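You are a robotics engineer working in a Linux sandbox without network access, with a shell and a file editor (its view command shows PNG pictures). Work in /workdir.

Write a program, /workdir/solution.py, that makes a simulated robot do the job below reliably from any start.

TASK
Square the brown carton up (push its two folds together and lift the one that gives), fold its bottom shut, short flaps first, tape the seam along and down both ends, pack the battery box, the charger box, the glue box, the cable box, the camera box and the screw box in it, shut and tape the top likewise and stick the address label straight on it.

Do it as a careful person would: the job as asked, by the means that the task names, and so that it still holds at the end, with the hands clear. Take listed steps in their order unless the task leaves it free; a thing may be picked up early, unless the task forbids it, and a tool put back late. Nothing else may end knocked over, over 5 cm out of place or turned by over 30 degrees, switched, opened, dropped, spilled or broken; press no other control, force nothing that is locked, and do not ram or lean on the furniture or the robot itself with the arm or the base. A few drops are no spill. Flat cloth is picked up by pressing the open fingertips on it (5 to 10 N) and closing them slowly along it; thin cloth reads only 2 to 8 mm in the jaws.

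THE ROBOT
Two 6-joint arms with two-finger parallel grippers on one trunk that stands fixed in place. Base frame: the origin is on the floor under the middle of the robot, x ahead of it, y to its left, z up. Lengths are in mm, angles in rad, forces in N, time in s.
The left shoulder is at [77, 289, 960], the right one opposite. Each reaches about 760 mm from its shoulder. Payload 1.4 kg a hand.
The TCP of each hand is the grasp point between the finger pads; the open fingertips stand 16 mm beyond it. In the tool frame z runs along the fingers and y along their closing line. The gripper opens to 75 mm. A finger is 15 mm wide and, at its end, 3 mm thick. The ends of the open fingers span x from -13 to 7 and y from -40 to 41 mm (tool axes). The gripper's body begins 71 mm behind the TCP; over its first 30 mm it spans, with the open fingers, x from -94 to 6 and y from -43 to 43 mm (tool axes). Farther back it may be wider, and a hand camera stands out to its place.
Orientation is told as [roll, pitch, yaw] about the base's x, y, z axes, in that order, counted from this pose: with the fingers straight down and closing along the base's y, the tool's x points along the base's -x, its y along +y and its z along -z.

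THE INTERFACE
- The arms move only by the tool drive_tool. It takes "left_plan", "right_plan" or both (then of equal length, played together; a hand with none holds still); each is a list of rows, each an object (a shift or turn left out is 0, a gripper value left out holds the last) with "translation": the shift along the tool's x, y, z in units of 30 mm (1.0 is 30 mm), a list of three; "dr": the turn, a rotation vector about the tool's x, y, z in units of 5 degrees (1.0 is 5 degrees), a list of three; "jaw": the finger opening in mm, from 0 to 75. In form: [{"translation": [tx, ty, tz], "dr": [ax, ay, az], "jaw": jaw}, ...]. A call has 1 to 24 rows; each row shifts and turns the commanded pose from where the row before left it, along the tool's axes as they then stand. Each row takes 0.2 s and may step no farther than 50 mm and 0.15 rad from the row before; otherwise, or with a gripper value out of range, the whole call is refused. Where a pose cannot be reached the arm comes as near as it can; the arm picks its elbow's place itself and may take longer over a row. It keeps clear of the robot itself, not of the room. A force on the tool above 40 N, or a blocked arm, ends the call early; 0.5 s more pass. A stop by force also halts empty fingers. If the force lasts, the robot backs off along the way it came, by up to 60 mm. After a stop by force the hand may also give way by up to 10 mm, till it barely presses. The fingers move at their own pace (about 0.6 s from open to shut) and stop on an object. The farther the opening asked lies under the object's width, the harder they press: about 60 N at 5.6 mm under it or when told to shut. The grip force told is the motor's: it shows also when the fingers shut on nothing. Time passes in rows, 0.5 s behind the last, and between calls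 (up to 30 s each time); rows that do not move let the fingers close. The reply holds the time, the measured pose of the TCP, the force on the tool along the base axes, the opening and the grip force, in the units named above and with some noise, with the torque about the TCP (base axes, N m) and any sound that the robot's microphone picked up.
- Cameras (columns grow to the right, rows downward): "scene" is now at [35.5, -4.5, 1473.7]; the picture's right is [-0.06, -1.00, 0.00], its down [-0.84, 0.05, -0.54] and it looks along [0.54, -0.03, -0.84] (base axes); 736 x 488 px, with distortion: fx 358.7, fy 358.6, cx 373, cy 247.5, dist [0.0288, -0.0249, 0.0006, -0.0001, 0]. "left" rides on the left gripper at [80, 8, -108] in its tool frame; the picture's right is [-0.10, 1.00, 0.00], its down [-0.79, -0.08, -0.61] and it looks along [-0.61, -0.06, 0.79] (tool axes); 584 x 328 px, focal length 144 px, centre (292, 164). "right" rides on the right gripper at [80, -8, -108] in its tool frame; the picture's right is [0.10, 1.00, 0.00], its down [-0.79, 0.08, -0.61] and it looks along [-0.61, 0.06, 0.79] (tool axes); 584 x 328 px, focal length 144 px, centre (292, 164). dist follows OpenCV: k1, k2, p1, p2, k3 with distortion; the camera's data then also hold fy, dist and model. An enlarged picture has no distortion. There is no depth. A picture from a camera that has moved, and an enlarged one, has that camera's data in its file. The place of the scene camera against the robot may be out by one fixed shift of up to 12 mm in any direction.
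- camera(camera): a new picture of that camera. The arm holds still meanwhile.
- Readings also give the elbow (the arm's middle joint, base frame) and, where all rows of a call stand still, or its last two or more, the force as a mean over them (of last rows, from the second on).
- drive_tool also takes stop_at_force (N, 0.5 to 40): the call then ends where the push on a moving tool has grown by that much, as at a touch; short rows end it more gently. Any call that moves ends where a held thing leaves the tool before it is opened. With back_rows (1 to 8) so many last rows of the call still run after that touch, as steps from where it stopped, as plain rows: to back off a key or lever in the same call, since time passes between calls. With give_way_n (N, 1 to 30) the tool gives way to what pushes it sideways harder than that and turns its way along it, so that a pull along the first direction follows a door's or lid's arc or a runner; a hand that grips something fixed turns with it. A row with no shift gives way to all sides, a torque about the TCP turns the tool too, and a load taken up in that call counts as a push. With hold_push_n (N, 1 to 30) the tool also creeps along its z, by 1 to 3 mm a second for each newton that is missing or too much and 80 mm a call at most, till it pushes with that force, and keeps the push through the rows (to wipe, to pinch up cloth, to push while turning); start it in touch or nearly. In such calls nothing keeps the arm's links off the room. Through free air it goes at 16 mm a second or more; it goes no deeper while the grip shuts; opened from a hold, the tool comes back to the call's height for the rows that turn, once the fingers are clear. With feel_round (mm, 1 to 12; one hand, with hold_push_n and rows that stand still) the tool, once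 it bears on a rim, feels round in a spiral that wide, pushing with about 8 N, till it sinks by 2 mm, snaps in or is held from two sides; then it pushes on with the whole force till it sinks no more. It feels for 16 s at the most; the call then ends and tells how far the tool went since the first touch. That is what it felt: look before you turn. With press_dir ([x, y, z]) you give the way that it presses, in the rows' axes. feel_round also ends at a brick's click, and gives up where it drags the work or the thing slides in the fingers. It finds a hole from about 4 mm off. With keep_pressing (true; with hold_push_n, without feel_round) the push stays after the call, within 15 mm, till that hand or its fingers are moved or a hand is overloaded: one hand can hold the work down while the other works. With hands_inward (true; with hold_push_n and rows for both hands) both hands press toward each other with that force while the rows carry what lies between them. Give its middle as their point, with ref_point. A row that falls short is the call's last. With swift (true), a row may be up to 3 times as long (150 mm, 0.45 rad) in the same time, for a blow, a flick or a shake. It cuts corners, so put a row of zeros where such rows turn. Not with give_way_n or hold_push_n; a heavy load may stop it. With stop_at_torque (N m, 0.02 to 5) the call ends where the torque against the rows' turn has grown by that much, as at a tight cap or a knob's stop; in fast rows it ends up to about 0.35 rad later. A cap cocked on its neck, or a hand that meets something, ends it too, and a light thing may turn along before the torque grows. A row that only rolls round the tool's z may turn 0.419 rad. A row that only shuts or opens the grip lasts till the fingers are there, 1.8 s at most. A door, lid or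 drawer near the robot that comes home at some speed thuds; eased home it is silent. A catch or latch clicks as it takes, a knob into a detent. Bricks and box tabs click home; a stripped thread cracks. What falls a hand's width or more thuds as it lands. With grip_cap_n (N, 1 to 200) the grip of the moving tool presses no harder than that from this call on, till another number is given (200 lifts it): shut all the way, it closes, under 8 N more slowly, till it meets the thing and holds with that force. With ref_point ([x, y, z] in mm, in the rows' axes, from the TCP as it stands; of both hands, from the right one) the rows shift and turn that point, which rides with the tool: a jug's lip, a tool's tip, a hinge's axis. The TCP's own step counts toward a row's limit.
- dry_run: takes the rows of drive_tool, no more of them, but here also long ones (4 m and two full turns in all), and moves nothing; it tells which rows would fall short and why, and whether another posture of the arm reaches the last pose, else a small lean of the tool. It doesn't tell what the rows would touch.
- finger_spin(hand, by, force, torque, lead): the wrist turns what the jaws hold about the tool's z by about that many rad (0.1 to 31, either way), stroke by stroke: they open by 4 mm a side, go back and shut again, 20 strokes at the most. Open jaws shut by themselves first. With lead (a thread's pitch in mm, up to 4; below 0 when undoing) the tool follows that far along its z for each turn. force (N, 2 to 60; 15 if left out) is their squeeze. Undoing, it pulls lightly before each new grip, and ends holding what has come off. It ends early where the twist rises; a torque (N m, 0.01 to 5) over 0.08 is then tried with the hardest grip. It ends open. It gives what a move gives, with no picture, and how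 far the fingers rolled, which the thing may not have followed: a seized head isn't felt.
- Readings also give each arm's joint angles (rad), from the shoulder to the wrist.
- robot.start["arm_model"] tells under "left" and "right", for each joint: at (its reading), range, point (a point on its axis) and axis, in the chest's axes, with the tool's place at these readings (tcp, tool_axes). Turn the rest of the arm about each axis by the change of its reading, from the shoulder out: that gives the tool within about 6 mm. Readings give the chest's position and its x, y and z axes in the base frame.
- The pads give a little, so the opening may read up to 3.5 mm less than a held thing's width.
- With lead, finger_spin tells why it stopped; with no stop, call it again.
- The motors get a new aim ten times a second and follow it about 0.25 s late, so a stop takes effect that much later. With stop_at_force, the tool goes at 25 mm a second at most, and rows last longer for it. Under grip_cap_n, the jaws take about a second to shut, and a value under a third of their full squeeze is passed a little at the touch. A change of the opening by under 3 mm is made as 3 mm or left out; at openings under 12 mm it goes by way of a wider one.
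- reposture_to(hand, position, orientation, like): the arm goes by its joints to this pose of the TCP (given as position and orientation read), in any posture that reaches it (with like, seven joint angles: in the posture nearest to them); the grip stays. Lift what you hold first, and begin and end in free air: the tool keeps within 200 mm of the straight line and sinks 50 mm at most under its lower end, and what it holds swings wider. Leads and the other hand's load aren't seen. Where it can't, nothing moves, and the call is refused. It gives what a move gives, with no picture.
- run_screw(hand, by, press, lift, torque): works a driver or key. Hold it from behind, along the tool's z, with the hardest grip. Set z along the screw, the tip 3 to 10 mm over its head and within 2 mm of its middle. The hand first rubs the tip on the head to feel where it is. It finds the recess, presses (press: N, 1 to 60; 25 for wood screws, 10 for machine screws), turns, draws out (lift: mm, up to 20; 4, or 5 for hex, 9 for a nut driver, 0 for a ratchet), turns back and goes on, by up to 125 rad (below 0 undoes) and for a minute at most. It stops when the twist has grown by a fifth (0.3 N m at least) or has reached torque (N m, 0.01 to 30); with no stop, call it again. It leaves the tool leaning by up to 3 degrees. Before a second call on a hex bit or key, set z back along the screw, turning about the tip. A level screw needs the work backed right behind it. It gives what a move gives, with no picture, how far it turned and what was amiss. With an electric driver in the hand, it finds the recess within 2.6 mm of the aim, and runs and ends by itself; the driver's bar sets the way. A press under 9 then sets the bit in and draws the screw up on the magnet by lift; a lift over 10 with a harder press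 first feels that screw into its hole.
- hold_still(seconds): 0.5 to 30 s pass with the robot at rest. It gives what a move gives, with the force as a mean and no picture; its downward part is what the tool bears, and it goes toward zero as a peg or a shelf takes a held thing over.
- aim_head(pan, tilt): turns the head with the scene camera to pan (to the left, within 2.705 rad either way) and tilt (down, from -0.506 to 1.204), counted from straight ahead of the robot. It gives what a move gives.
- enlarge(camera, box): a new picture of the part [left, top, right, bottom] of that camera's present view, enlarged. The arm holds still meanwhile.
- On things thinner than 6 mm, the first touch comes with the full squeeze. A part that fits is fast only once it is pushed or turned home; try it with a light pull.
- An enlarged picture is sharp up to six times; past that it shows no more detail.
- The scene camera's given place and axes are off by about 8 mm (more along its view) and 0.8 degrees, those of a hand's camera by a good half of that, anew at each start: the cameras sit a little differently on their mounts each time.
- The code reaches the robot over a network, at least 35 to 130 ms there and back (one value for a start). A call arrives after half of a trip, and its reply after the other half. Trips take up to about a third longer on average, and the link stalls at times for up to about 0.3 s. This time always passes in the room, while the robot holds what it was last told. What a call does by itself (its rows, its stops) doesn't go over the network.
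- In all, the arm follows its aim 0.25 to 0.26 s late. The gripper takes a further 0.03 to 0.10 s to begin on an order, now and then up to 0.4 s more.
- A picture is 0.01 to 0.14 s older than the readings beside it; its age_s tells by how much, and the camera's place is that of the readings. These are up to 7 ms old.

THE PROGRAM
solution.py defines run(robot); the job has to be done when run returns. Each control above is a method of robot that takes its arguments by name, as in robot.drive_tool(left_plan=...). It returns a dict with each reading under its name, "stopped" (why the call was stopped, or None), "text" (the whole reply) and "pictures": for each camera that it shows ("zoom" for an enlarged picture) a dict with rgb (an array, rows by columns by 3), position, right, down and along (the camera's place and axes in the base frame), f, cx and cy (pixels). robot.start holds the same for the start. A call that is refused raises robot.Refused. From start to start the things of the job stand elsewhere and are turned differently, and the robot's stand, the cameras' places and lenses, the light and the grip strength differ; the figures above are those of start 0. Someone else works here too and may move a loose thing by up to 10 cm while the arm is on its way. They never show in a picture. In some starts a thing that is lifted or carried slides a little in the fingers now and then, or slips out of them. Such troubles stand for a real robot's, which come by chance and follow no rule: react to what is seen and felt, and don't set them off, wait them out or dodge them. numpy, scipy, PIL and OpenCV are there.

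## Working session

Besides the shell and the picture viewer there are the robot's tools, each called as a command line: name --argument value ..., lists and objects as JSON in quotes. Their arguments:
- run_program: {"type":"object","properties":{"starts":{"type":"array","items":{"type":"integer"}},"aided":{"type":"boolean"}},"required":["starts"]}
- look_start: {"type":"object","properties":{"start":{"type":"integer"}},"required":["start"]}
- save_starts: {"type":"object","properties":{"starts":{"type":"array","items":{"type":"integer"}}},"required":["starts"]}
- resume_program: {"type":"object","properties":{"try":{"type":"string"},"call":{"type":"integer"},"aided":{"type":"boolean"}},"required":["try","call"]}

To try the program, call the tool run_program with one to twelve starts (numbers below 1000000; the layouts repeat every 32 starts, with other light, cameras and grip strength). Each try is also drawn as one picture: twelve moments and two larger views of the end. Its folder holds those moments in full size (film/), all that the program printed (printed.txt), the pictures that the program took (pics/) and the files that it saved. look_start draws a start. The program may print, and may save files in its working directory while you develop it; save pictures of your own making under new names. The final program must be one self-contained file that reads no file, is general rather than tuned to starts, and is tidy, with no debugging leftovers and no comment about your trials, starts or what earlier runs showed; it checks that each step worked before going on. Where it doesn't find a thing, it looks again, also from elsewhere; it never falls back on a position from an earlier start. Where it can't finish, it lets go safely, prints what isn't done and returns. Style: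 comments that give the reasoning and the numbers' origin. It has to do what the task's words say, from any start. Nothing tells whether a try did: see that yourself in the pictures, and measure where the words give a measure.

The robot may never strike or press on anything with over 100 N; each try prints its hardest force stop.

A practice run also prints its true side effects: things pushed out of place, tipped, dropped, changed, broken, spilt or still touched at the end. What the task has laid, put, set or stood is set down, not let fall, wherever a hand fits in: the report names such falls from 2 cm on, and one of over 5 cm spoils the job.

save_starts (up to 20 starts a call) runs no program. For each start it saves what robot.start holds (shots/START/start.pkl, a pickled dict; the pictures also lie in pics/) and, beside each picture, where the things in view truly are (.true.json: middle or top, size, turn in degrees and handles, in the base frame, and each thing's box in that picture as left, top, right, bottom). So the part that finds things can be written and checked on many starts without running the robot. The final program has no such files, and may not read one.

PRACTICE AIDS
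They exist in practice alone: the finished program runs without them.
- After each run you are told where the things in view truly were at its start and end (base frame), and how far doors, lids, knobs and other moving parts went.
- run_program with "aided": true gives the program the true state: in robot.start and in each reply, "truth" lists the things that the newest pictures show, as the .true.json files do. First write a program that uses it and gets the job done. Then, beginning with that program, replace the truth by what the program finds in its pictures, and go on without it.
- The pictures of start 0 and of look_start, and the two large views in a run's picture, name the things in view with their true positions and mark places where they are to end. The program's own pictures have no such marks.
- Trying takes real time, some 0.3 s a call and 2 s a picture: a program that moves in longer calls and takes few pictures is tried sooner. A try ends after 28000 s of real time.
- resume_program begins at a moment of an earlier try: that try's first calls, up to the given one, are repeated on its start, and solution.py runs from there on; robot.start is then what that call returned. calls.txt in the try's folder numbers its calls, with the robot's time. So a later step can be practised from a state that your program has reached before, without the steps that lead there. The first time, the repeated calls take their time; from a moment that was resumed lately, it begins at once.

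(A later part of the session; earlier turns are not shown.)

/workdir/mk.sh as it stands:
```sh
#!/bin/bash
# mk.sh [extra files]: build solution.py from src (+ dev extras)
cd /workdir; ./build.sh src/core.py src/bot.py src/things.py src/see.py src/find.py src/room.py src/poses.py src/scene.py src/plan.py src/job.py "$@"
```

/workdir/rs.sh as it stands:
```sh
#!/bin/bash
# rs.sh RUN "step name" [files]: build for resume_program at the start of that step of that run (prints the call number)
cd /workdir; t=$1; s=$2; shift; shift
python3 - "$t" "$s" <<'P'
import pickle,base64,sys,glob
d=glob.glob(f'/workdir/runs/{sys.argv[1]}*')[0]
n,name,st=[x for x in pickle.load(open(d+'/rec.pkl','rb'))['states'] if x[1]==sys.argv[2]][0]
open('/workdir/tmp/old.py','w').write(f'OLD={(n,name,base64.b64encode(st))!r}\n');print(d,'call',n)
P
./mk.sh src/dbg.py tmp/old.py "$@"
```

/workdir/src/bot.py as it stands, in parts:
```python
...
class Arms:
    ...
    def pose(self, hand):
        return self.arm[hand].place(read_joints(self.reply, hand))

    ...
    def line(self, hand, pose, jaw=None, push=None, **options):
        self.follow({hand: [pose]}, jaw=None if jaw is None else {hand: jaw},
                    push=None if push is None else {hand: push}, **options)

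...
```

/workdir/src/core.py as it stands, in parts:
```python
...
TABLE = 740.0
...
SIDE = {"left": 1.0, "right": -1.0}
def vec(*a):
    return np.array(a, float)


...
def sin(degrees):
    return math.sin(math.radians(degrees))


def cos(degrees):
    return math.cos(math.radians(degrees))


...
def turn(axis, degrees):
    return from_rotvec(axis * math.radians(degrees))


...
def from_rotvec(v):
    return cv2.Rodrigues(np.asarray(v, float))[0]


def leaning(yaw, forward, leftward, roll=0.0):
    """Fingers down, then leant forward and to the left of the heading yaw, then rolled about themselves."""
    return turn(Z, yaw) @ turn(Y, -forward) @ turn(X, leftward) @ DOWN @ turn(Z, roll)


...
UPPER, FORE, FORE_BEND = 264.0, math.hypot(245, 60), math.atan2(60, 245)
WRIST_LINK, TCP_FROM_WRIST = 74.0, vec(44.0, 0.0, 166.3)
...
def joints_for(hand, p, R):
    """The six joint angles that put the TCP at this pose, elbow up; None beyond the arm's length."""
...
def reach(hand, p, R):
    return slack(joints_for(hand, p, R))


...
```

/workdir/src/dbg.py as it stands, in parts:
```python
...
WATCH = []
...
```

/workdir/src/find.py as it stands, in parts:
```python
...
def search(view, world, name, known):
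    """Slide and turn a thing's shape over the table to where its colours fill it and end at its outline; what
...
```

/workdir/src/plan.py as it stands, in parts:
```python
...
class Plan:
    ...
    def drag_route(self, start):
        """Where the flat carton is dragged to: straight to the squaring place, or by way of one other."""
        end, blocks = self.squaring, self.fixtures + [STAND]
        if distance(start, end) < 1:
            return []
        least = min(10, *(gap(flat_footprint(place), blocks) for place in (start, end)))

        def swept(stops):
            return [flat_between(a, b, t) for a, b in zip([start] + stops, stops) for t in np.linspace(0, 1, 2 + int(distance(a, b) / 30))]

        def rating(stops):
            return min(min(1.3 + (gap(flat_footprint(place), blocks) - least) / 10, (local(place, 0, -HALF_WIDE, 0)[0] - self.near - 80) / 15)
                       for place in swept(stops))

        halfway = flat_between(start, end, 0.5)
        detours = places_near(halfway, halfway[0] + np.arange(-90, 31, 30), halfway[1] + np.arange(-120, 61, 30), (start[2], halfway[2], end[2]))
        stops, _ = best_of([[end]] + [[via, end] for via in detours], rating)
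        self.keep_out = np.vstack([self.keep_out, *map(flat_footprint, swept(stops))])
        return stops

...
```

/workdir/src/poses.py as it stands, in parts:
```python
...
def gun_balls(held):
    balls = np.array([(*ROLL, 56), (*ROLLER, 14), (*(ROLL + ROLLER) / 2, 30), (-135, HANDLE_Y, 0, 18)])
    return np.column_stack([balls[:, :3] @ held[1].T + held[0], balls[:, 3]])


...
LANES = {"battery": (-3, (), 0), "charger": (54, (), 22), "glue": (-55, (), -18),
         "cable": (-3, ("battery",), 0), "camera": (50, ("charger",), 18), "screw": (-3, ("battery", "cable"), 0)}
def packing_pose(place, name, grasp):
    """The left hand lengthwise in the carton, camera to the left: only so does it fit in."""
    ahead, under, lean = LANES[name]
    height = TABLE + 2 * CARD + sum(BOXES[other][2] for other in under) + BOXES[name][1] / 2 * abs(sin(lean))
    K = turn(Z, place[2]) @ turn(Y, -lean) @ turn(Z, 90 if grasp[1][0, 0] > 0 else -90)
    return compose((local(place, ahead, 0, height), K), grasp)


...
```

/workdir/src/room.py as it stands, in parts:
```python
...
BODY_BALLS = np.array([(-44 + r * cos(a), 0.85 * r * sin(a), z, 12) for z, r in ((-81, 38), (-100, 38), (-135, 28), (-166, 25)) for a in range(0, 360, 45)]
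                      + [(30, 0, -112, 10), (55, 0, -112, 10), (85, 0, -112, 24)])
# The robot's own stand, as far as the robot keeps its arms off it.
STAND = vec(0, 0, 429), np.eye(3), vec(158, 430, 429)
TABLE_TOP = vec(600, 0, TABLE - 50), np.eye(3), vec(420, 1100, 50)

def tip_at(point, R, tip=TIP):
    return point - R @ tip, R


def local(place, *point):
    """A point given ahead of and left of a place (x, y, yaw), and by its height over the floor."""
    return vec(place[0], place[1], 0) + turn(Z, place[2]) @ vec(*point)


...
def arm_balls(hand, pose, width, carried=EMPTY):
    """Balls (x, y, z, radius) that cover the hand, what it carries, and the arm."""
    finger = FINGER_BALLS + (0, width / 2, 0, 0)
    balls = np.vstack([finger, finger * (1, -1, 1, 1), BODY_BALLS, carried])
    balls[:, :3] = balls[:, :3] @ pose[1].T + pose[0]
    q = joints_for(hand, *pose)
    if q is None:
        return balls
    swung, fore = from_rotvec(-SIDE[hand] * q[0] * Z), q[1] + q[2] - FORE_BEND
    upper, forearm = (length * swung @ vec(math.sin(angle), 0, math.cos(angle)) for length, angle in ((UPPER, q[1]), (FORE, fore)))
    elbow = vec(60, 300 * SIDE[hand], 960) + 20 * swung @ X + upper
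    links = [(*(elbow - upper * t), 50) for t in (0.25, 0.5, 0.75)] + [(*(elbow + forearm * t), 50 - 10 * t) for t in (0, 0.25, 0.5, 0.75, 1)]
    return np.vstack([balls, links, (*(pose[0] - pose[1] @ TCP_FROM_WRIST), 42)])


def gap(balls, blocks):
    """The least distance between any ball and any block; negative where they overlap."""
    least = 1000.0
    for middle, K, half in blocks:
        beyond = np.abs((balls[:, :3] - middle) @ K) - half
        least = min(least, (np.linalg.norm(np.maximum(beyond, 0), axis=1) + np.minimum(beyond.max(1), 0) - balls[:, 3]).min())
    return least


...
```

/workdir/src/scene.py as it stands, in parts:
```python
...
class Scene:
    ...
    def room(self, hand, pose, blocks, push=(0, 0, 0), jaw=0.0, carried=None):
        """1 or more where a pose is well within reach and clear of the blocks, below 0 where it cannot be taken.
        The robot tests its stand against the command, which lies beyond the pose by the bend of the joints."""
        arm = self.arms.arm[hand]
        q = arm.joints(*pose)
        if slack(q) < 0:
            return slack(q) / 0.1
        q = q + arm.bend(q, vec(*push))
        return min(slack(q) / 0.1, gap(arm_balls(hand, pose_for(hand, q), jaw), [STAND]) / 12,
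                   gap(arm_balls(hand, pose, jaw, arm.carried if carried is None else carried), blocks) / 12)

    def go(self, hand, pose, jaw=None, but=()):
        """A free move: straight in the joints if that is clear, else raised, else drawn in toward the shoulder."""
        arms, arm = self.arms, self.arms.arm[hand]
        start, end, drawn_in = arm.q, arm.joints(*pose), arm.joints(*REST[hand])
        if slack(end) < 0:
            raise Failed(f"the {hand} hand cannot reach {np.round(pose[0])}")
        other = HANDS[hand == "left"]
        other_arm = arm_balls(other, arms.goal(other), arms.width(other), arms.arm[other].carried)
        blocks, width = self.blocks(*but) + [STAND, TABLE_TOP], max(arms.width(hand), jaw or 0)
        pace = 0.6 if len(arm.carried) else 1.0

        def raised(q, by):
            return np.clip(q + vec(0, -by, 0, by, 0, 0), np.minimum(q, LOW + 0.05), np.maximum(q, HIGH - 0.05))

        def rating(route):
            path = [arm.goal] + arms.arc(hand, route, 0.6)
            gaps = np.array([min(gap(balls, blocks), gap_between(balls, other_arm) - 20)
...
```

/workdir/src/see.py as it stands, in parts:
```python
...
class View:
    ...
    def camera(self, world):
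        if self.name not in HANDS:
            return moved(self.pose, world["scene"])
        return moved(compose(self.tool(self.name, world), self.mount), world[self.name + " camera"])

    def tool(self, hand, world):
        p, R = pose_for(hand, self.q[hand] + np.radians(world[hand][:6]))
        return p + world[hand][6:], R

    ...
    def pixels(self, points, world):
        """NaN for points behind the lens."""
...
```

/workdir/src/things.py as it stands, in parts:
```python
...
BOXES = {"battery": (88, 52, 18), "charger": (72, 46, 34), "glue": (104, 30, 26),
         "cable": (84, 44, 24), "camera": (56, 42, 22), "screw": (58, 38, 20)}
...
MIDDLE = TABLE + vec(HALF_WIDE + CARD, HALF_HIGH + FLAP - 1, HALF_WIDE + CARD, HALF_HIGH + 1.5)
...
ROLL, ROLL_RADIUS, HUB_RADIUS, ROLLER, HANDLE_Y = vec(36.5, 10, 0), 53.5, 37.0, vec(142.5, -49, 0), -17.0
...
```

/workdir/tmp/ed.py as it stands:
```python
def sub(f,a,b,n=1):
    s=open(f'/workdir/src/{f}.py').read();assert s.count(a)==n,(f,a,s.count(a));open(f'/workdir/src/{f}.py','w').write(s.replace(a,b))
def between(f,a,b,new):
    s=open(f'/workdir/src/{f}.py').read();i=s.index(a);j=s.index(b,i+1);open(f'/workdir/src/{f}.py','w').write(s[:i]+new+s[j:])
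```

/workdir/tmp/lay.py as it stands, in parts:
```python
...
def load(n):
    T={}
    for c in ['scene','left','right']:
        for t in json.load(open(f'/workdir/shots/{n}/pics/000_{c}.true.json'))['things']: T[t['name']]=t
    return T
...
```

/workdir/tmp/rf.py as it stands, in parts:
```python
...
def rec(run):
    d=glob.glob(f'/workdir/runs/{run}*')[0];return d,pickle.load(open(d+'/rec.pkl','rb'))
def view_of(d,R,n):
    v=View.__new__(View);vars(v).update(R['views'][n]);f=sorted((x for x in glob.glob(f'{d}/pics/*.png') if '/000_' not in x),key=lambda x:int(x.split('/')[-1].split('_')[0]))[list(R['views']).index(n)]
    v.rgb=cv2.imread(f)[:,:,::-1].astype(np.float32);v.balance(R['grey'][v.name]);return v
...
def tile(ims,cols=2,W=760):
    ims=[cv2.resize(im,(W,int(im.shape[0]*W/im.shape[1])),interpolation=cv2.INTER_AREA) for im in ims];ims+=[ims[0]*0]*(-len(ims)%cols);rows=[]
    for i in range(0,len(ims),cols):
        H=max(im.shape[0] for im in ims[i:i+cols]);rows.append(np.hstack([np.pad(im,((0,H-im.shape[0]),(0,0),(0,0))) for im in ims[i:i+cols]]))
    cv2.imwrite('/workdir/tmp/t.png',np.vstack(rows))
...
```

```bash
cd /workdir && cat > tmp/q3.py <<'E'
src=open('tmp/rf.py').read().split("if __name__")[0];exec(src)
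np.set_printoptions(precision=0,suppress=True,linewidth=200)
out=pickle.load(open('runs/066_start19/probe.pkl','rb'))
print(out[0][2][:600])
for key,way,text in out:
    m=re.search(r'row (\d+)[^\n]*?(meet[^;]*|limit[^;]*|reach[^;]*);?[^\n]*?short by ([\d.]+)',text)
    if not m: print(key,text[:100]);continue
    r=int(m[1])-1;s=float(m[3]);pose=way[r];pose=(pose[0]+s*X,pose[1]);q=joints_for('right',*pose)
    print(key,'x=%.0f'%(480-15*(r-5)+s),m[2][-14:],s,'wrist',pose[0]-pose[1]@TCP_FROM_WRIST,'tcp',pose[0],'stand %.0f'%gap(arm_balls('right',pose,22),[STAND]))
E
python3 -W ignore tmp/q3.py
```

```text
right hand would fall short: row 16, 17, 18, 19, 20, 21 (row 16: the arm would meet the robot's body; short by 13.0 mm and 0.0 rad; no clear posture reaches the last pose from here)
(875, -58, 35, -20) x=343 e robot's body 13.0 wrist [   4.  174. 1030.] tcp [ 162.  238. 1007.] stand 80
(875, -58, 35, -80) x=351 e robot's body 6.0 wrist [  12.  114. 1030.] tcp [ 170.  178. 1007.] stand 80
(875, -58, 35, -140) x=362 e robot's body 17.0 wrist [  23.   54. 1030.] tcp [ 181.  118. 1007.] stand 80
(875, -58, 35, -200) x=358 e robot's body 13.0 wrist [  19.   -6. 1030.] tcp [ 177.   58. 1007.] stand 80
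(875, -58, 50, -20) x=402 e robot's body 12.0 wrist [  25.   79. 1030.] tcp [ 160.  183. 1007.] stand 80
(875, -58, 50, -80) x=391 e robot's body 16.0 wrist [  14.   19. 1030.] tcp [ 149.  123. 1007.] stand 80
(875, -58, 50, -140) x=373 e robot's body 13.0 wrist [  -4.  -41. 1030.] tcp [ 131.   63. 1007.] stand 80
(875, -58, 50, -200) x=351 e robot's body 6.0 wrist [ -26. -101. 1030.] tcp [ 109.    3. 1007.] stand 80
(875, -25, 35, -20) x=308 e robot's body 8.0 wrist [  15.  108. 1107.] tcp [ 162.  188. 1068.] stand 108
(875, -25, 35, -80) x=314 e robot's body 14.0 wrist [  21.   48. 1107.] tcp [ 168.  128. 1068.] stand 108
(875, -25, 35, -140) x=311 e robot's body 11.0 wrist [  18.  -12. 1107.] tcp [ 165.   68. 1068.] stand 108
(875, -25, 35, -200) every row is in reach
(875, -25, 50, -20) x=331 e robot's body 16.0 wrist [  15.   28. 1107.] tcp [ 136.  144. 1068.] stand 108
(875, -25, 50, -80) x=320 e robot's body 5.0 wrist [   4.  -32. 1107.] tcp [ 125.   84. 1068.] stand 108
(875, -25, 50, -140) x=290 e robot's body 5.0 wrist [ -26.  -92. 1107.] tcp [  95.   24. 1068.] stand 108
(875, -25, 50, -200) every row is in reach
(790, -58, 35, -20) x=411 e robot's body 6.0 wrist [ 72. 174. 945.] tcp [230. 238. 922.] stand 5
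(790, -58, 35, -80) x=386 e robot's body 11.0 wrist [ 47. 114. 945.] tcp [205. 178. 922.] stand -5
(790, -58, 35, -140) x=362 e robot's body 17.0 wrist [ 23.  54. 945.] tcp [181. 118. 922.] stand -5
(790, -58, 35, -200) x=357 e robot's body 12.0 wrist [ 18.  -6. 945.] tcp [176.  58. 922.] stand -5
(790, -58, 50, -20) x=402 e robot's body 12.0 wrist [ 25.  79. 945.] tcp [160. 183. 922.] stand -5
(790, -58, 50, -80) x=391 e robot's body 16.0 wrist [ 14.  19. 945.] tcp [149. 123. 922.] stand -5
(790, -25, 35, -20) x=308 e robot's body 8.0 wrist [  15.  108. 1022.] tcp [162. 188. 983.] stand 23
(790, -25, 35, -80) x=314 e robot's body 14.0 wrist [  21.   48. 1022.] tcp [168. 128. 983.] stand 23
(790, -25, 35, -140) x=311 e robot's body 11.0 wrist [  18.  -12. 1022.] tcp [165.  68. 983.] stand 23
(790, -25, 35, -200) every row is in reach
(790, -25, 50, -20) x=331 e robot's body 16.0 wrist [  15.   28. 1022.] tcp [136. 144. 983.] stand 23
(790, -25, 50, -80) x=320 e robot's body 5.0 wrist [   4.  -32. 1022.] tcp [125.  84. 983.] stand 23
(790, -25, 50, -140) x=290 e robot's body 5.0 wrist [ -26.  -92. 1022.] tcp [ 95.  24. 983.] stand 23
(790, -25, 50, -200) every row is in reach
(985, -58, 35, -20) x=330 e robot's body 15.0 wrist [  -9.  174. 1140.] tcp [ 149.  238. 1117.] stand 108
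(985, -58, 35, -80) x=352 e robot's body 7.0 wrist [  13.  114. 1140.] tcp [ 171.  178. 1117.] stand 115
(985, -58, 35, -140) x=362 e robot's body 17.0 wrist [  23.   54. 1140.] tcp [ 181.  118. 1117.] stand 118
(985, -58, 35, -200) x=358 e robot's body 13.0 wrist [  19.   -6. 1140.] tcp [ 177.   58. 1117.] stand 117
(985, -58, 50, -20) x=402 e robot's body 12.0 wrist [  25.   79. 1140.] tcp [ 160.  183. 1117.] stand 117
(985, -58, 50, -80) x=391 e robot's body 16.0 wrist [  14.   19. 1140.] tcp [ 149.  123. 1117.] stand 118
(985, -58, 50, -140) x=373 e robot's body 13.0 wrist [  -4.  -41. 1140.] tcp [ 131.   63. 1117.] stand 116
(985, -58, 50, -200) x=351 e robot's body 6.0 wrist [ -26. -101. 1140.] tcp [ 109.    3. 1117.] stand 110
(985, -25, 35, -20) x=309 e robot's body 9.0 wrist [  16.  108. 1217.] tcp [ 163.  188. 1178.] stand 116
(985, -25, 35, -80) x=314 e robot's body 14.0 wrist [  21.   48. 1217.] tcp [ 168.  128. 1178.] stand 118
(985, -25, 35, -140) x=312 e robot's body 12.0 wrist [  19.  -12. 1217.] tcp [ 166.   68. 1178.] stand 117
(985, -25, 35, -200) every row is in reach
(985, -25, 50, -20) x=331 e robot's body 16.0 wrist [  15.   28. 1217.] tcp [ 136.  144. 1178.] stand 118
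(985, -25, 50, -80) x=320 e robot's body 5.0 wrist [   4.  -32. 1217.] tcp [ 125.   84. 1178.] stand 115
(985, -25, 50, -140) x=290 e robot's body 5.0 wrist [ -26.  -92. 1217.] tcp [  95.   24. 1178.] stand 111
(985, -25, 50, -200) every row is in reach
```

```bash
cd /workdir && cat > tmp/q4.py <<'E'
src=open('tmp/rf.py').read().split("if __name__")[0];exec(src)
d,R=rec('064_start26');w=R['world'];ims=[]
def wrist_axes(hand,q):
    pitch=q[1]+q[2]-math.pi/2+q[3];return from_rotvec(-SIDE[hand]*q[0]*Z)@from_rotvec(pitch*Y)
for n,hand in ((295,'right'),(341,'right'),(342,'left'),(405,'right'),(406,'left'),(382,'right')):
    v=view_of(d,R,n);s=3 if v.name!='scene' else 1.5;im=cv2.resize(v.rgb[:,:,::-1].astype(np.uint8),None,fx=s,fy=s,interpolation=cv2.INTER_CUBIC)
    p,Rr=v.tool(hand,w);q=v.q[hand]+np.radians(w[hand][:6]);A=wrist_axes(hand,q);W=p-Rr@TCP_FROM_WRIST
    cam,ax=v.camera(w)
    def ball(c,r,col):
        u=v.pixels(np.array([c]),w)[0]*s
        if np.isfinite(u).all(): cv2.circle(im,(int(u[0]),int(u[1])),max(1,int(r*s*v.focal[0]/((c-cam)@ax[:,2]))),col,1)
    for k in (0,30,60): ball(W+k*A[:,2],29,(0,255,0))
    ball(W-74*A[:,0],29,(255,255,0));ball(p+Rr@vec(85,0,-112),24,(255,0,255))
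    u=v.pixels(np.array([W]),w)[0]*s;h=330 if v.name=='scene' else 200
    im=np.pad(im,((h,h),(h,h),(0,0)))[int(u[1]):int(u[1])+2*h,int(u[0]):int(u[0])+2*h];ims.append(im)
tile(ims,3,480)
E
python3 -W ignore tmp/q4.py
```

```text
(no output)
```

View /workdir/tmp/t.png

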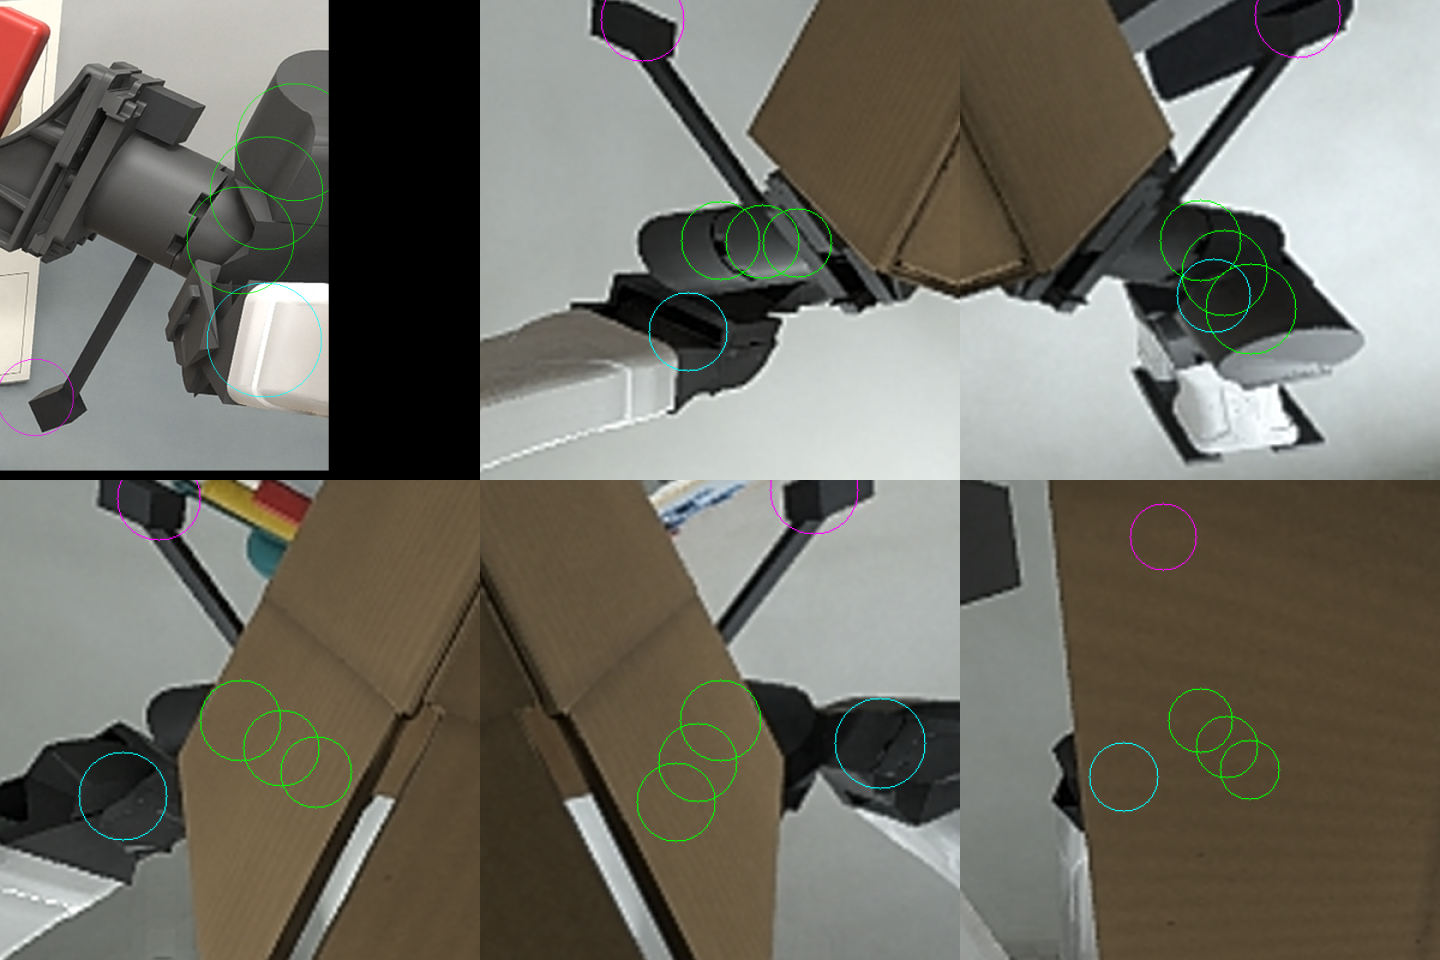

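```bash
cd /workdir
python3 - <<'E'
exec(open('/workdir/tmp/ed.py').read())
sub('room',"""[(30, 0, -112, 10), (55, 0, -112, 10), (85, 0, -112, 24)])
# The robot's own stand, as far as the robot keeps its arms off it.
STAND = vec(0, 0, 429), np.eye(3), vec(158, 430, 429)
""","""[(30, 0, -112, 10), (55, 0, -112, 10), (83, 0, -112, 22)])
# The robot's own stand and the post of its head, as far as the robot keeps its arms off them.
STAND = [(vec(0, 0, 429), np.eye(3), vec(158, 430, 429)), (vec(-60, 0, 1100), np.eye(3), vec(40, 40, 400))]
""")
between('room',"    upper, forearm =","def gap(","""    upper, forearm = (length * swung @ vec(math.sin(angle), 0, math.cos(angle)) for length, angle in ((UPPER, q[1]), (FORE, fore)))
    elbow, wrist = vec(60, 300 * SIDE[hand], 960) + 20 * swung @ X + upper, pose[0] - pose[1] @ TCP_FROM_WRIST
    links = [(*(elbow - upper * t), 50) for t in (0.25, 0.5, 0.75, 1)] + [(*(elbow + forearm * t), 50 - 10 * t) for t in (0, 0.25, 0.5, 0.75, 1)]
    # The wrist's motor juts out square to the last link.
    motor = np.cross(wrist - elbow - forearm, swung @ Y) / WRIST_LINK
    return np.vstack([balls, links, (*wrist, 40), (*(wrist + 36 * motor), 30), (*(wrist + 66 * motor), 32)])


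""")
sub('scene',"jaw), [STAND]) / 12","jaw), STAND) / 12")
sub('scene',"[STAND, TABLE_TOP]","STAND + [TABLE_TOP]")
sub('plan',"self.fixtures + [STAND]","self.fixtures + STAND")
sub('poses',"""(*(ROLL + ROLLER) / 2, 30), (-135, HANDLE_Y, 0, 18)])""","""(*(ROLL + ROLLER) / 2, 30), (-110, HANDLE_Y, 0, 17), (-142, HANDLE_Y, 0, 17)])""")
E
grep -n STAND tmp/kin.py tmp/v2.py; sed -i 's/\[STAND\]/STAND/g' tmp/kin.py tmp/q3.py; python3 -W ignore tmp/q3.py | grep -o 'stand.*' | tr '\n' ' '
cat > tmp/q5.py <<'E'
exec(open('tmp/v2.py').read())
np.set_printoptions(precision=0,suppress=True,linewidth=200)
def walls(place):
    K=turn(Z,place[2]);h=(MIDDLE[3]+51+86-TABLE)/2
    return [(local(place,s*87,0,TABLE+h),K,vec(2,124,h)) for s in(-1,1)]+[(local(place,0,s*122,TABLE+h-2),K,vec(89,2,h-2)) for s in(-1,1)]
def grasp(name,f,off):
    return tip_at(vec(off,0,max(BOXES[name][2]-15,5+10*abs(sin(f)))),leaning(0,f,0))
def marks(place,name,f,off,lean=None):
    if lean is not None: LANES[name]=(*LANES[name][:2],lean)
    pose=packing_pose(place,name,grasp(name,f,off));b=arm_balls('left',pose,BOXES[name][1]+12)[14:]
    return [gap(b,[w]) for w in walls(place)],reach('left',*pose)
for place in ((370,-35,0),(400,-5,0),(355,-50,0)):
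  for f,off in ((0,8),(5,10),(8,14),(10,16),(10,20)):
    print(place,f,off,*(f"{n[:3]} {np.array(m)} {r:.1f}" for n in BOXES for m,r in [marks(place,n,f,off)]))
E
python3 -W ignore tmp/q5.py
```

```text
tmp/kin.py:33:                s.note(h+' stand',gap(arm_balls(h,(p,R),0),[STAND]))
stand -3 stand 1 stand 5 stand -1 stand 12 stand -6 stand -24 stand -2 stand 3 stand 2 stand -2 stand -5 stand -16 stand -0 stand 7 stand -2 stand -2 stand -2 stand -2 stand -6 stand 3 stand 2 stand -2 stand -5 stand -16 stand -0 stand -12 stand 2 stand 5 stand -1 stand 12 stand -6 stand -24 stand -2 stand 4 stand 2 stand -1 stand -5 stand -16 stand -0 (370, -35, 0) 0 8 bat [ 38.  15. -11.  20.] 0.4 cha [25. 33.  6. 20.] 0.7 glu [ 21.   7. -11.  20.] 0.2 cab [38. 22.  5. 20.] 0.4 cam [46. 24. 21. 20.] 0.5 scr [38. 34. 21. 20.] 0.4
(370, -35, 0) 5 10 bat [38. 16.  6. 11.] 0.6 cha [24. 34. 21. 11.] 0.8 glu [22.  5.  4. 11.] 0.3 cab [38. 25. 19. 11.] 0.5 cam [46. 25. 28. 11.] 0.7 scr [38. 40. 28. 11.] 0.5
(370, -35, 0) 8 14 bat [38. 17. 14.  9.] 0.6 cha [24. 34. 29.  9.] 0.8 glu [22.  4. 10.  9.] 0.4 cab [38. 27. 26.  9.] 0.6 cam [46. 26. 29.  9.] 0.7 scr [38. 43. 29.  9.] 0.6
(370, -35, 0) 10 16 bat [38. 18. 19.  7.] 0.7 cha [24. 35. 31.  7.] 0.9 glu [22.  4. 15.  7.] 0.5 cab [38. 29. 31.  7.] 0.6 cam [46. 26. 31.  7.] 0.8 scr [38. 44. 31.  7.] 0.6
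(370, -35, 0) 10 20 bat [38. 18. 16. 11.] 0.6 cha [24. 35. 27. 11.] 0.8 glu [22.  4. 11. 11.] 0.5 cab [38. 29. 27. 11.] 0.6 cam [46. 26. 27. 11.] 0.7 scr [38. 44. 27. 11.] 0.6
(400, -5, 0) 0 8 bat [38. 11. -7. 20.] 0.4 cha [25. 33. 10. 20.] 0.7 glu [21.  3. -7. 20.] 0.2 cab [38. 18.  7. 20.] 0.4 cam [46. 24. 21. 20.] 0.6 scr [38. 31. 21. 20.] 0.4
(400, -5, 0) 5 10 bat [38. 12. 10. 11.] 0.6 cha [24. 34. 25. 11.] 0.8 glu [22.  1.  7. 11.] 0.3 cab [38. 22. 22. 11.] 0.5 cam [46. 25. 28. 11.] 0.7 scr [38. 37. 28. 11.] 0.5
(400, -5, 0) 8 14 bat [38. 13. 17.  9.] 0.6 cha [24. 34. 29.  9.] 0.9 glu [22.  0. 14.  9.] 0.4 cab [38. 24. 29.  9.] 0.6 cam [46. 26. 29.  9.] 0.7 scr [38. 40. 29.  9.] 0.6
(400, -5, 0) 10 16 bat [38. 13. 23.  7.] 0.7 cha [24. 35. 31.  7.] 0.9 glu [22. -0. 19.  7.] 0.4 cab [38. 25. 31.  7.] 0.6 cam [46. 26. 31.  7.] 0.8 scr [38. 42. 31.  7.] 0.6
(400, -5, 0) 10 20 bat [38. 14. 19. 11.] 0.6 cha [24. 35. 27. 11.] 0.9 glu [22. -0. 14. 11.] 0.4 cab [38. 25. 27. 11.] 0.6 cam [46. 26. 27. 11.] 0.8 scr [38. 42. 27. 11.] 0.6
(355, -50, 0) 0 8 bat [ 38.  17. -12.  20.] 0.4 cha [25. 33.  4. 20.] 0.6 glu [ 21.   9. -13.  20.] 0.2 cab [38. 24.  4. 20.] 0.4 cam [46. 24. 21. 20.] 0.5 scr [38. 36. 21. 20.] 0.3
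(355, -50, 0) 5 10 bat [38. 18.  5. 11.] 0.5 cha [24. 34. 20. 11.] 0.7 glu [22.  7.  2. 11.] 0.3 cab [38. 27. 18. 11.] 0.5 cam [46. 25. 28. 11.] 0.6 scr [38. 41. 28. 11.] 0.5
(355, -50, 0) 8 14 bat [38. 19. 12.  9.] 0.6 cha [24. 34. 27.  9.] 0.8 glu [22.  6.  8.  9.] 0.4 cab [38. 29. 25.  9.] 0.6 cam [46. 26. 29.  9.] 0.7 scr [38. 44. 29.  9.] 0.5
(355, -50, 0) 10 16 bat [38. 20. 18.  7.] 0.6 cha [24. 35. 31.  7.] 0.8 glu [22.  6. 13.  7.] 0.5 cab [38. 31. 30.  7.] 0.6 cam [46. 26. 31.  7.] 0.7 scr [38. 44. 31.  7.] 0.6
(355, -50, 0) 10 20 bat [38. 20. 14. 11.] 0.6 cha [24. 35. 27. 11.] 0.8 glu [22.  6.  9. 11.] 0.4 cab [38. 31. 27. 11.] 0.6 cam [46. 26. 27. 11.] 0.7 scr [38. 44. 27. 11.] 0.6
```

```bash
cd /workdir && wc -l src/*.py && cat mk.sh rs.sh
```

```text
   204 src/bot.py
   154 src/core.py
    99 src/dbg.py
   119 src/dev.py
    83 src/find.py
   624 src/job.py
   194 src/plan.py
   161 src/poses.py
    84 src/room.py
   199 src/scene.py
   201 src/see.py
   101 src/things.py
  2223 total
#!/bin/bash
# mk.sh [extra files]: build solution.py from src (+ dev extras)
cd /workdir; ./build.sh src/core.py src/bot.py src/things.py src/see.py src/find.py src/room.py src/poses.py src/scene.py src/plan.py src/job.py "$@"
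#!/bin/bash
# rs.sh RUN "step name" [files]: build for resume_program at the start of that step of that run (prints the call number)
cd /workdir; t=$1; s=$2; shift; shift
python3 - "$t" "$s" <<'P'
import pickle,base64,sys,glob
d=glob.glob(f'/workdir/runs/{sys.argv[1]}*')[0]
n,name,st=[x for x in pickle.load(open(d+'/rec.pkl','rb'))['states'] if x[1]==sys.argv[2]][0]
open('/workdir/tmp/old.py','w').write(f'OLD={(n,name,base64.b64encode(st))!r}\n');print(d,'call',n)
P
./mk.sh src/dbg.py tmp/old.py "$@"
```

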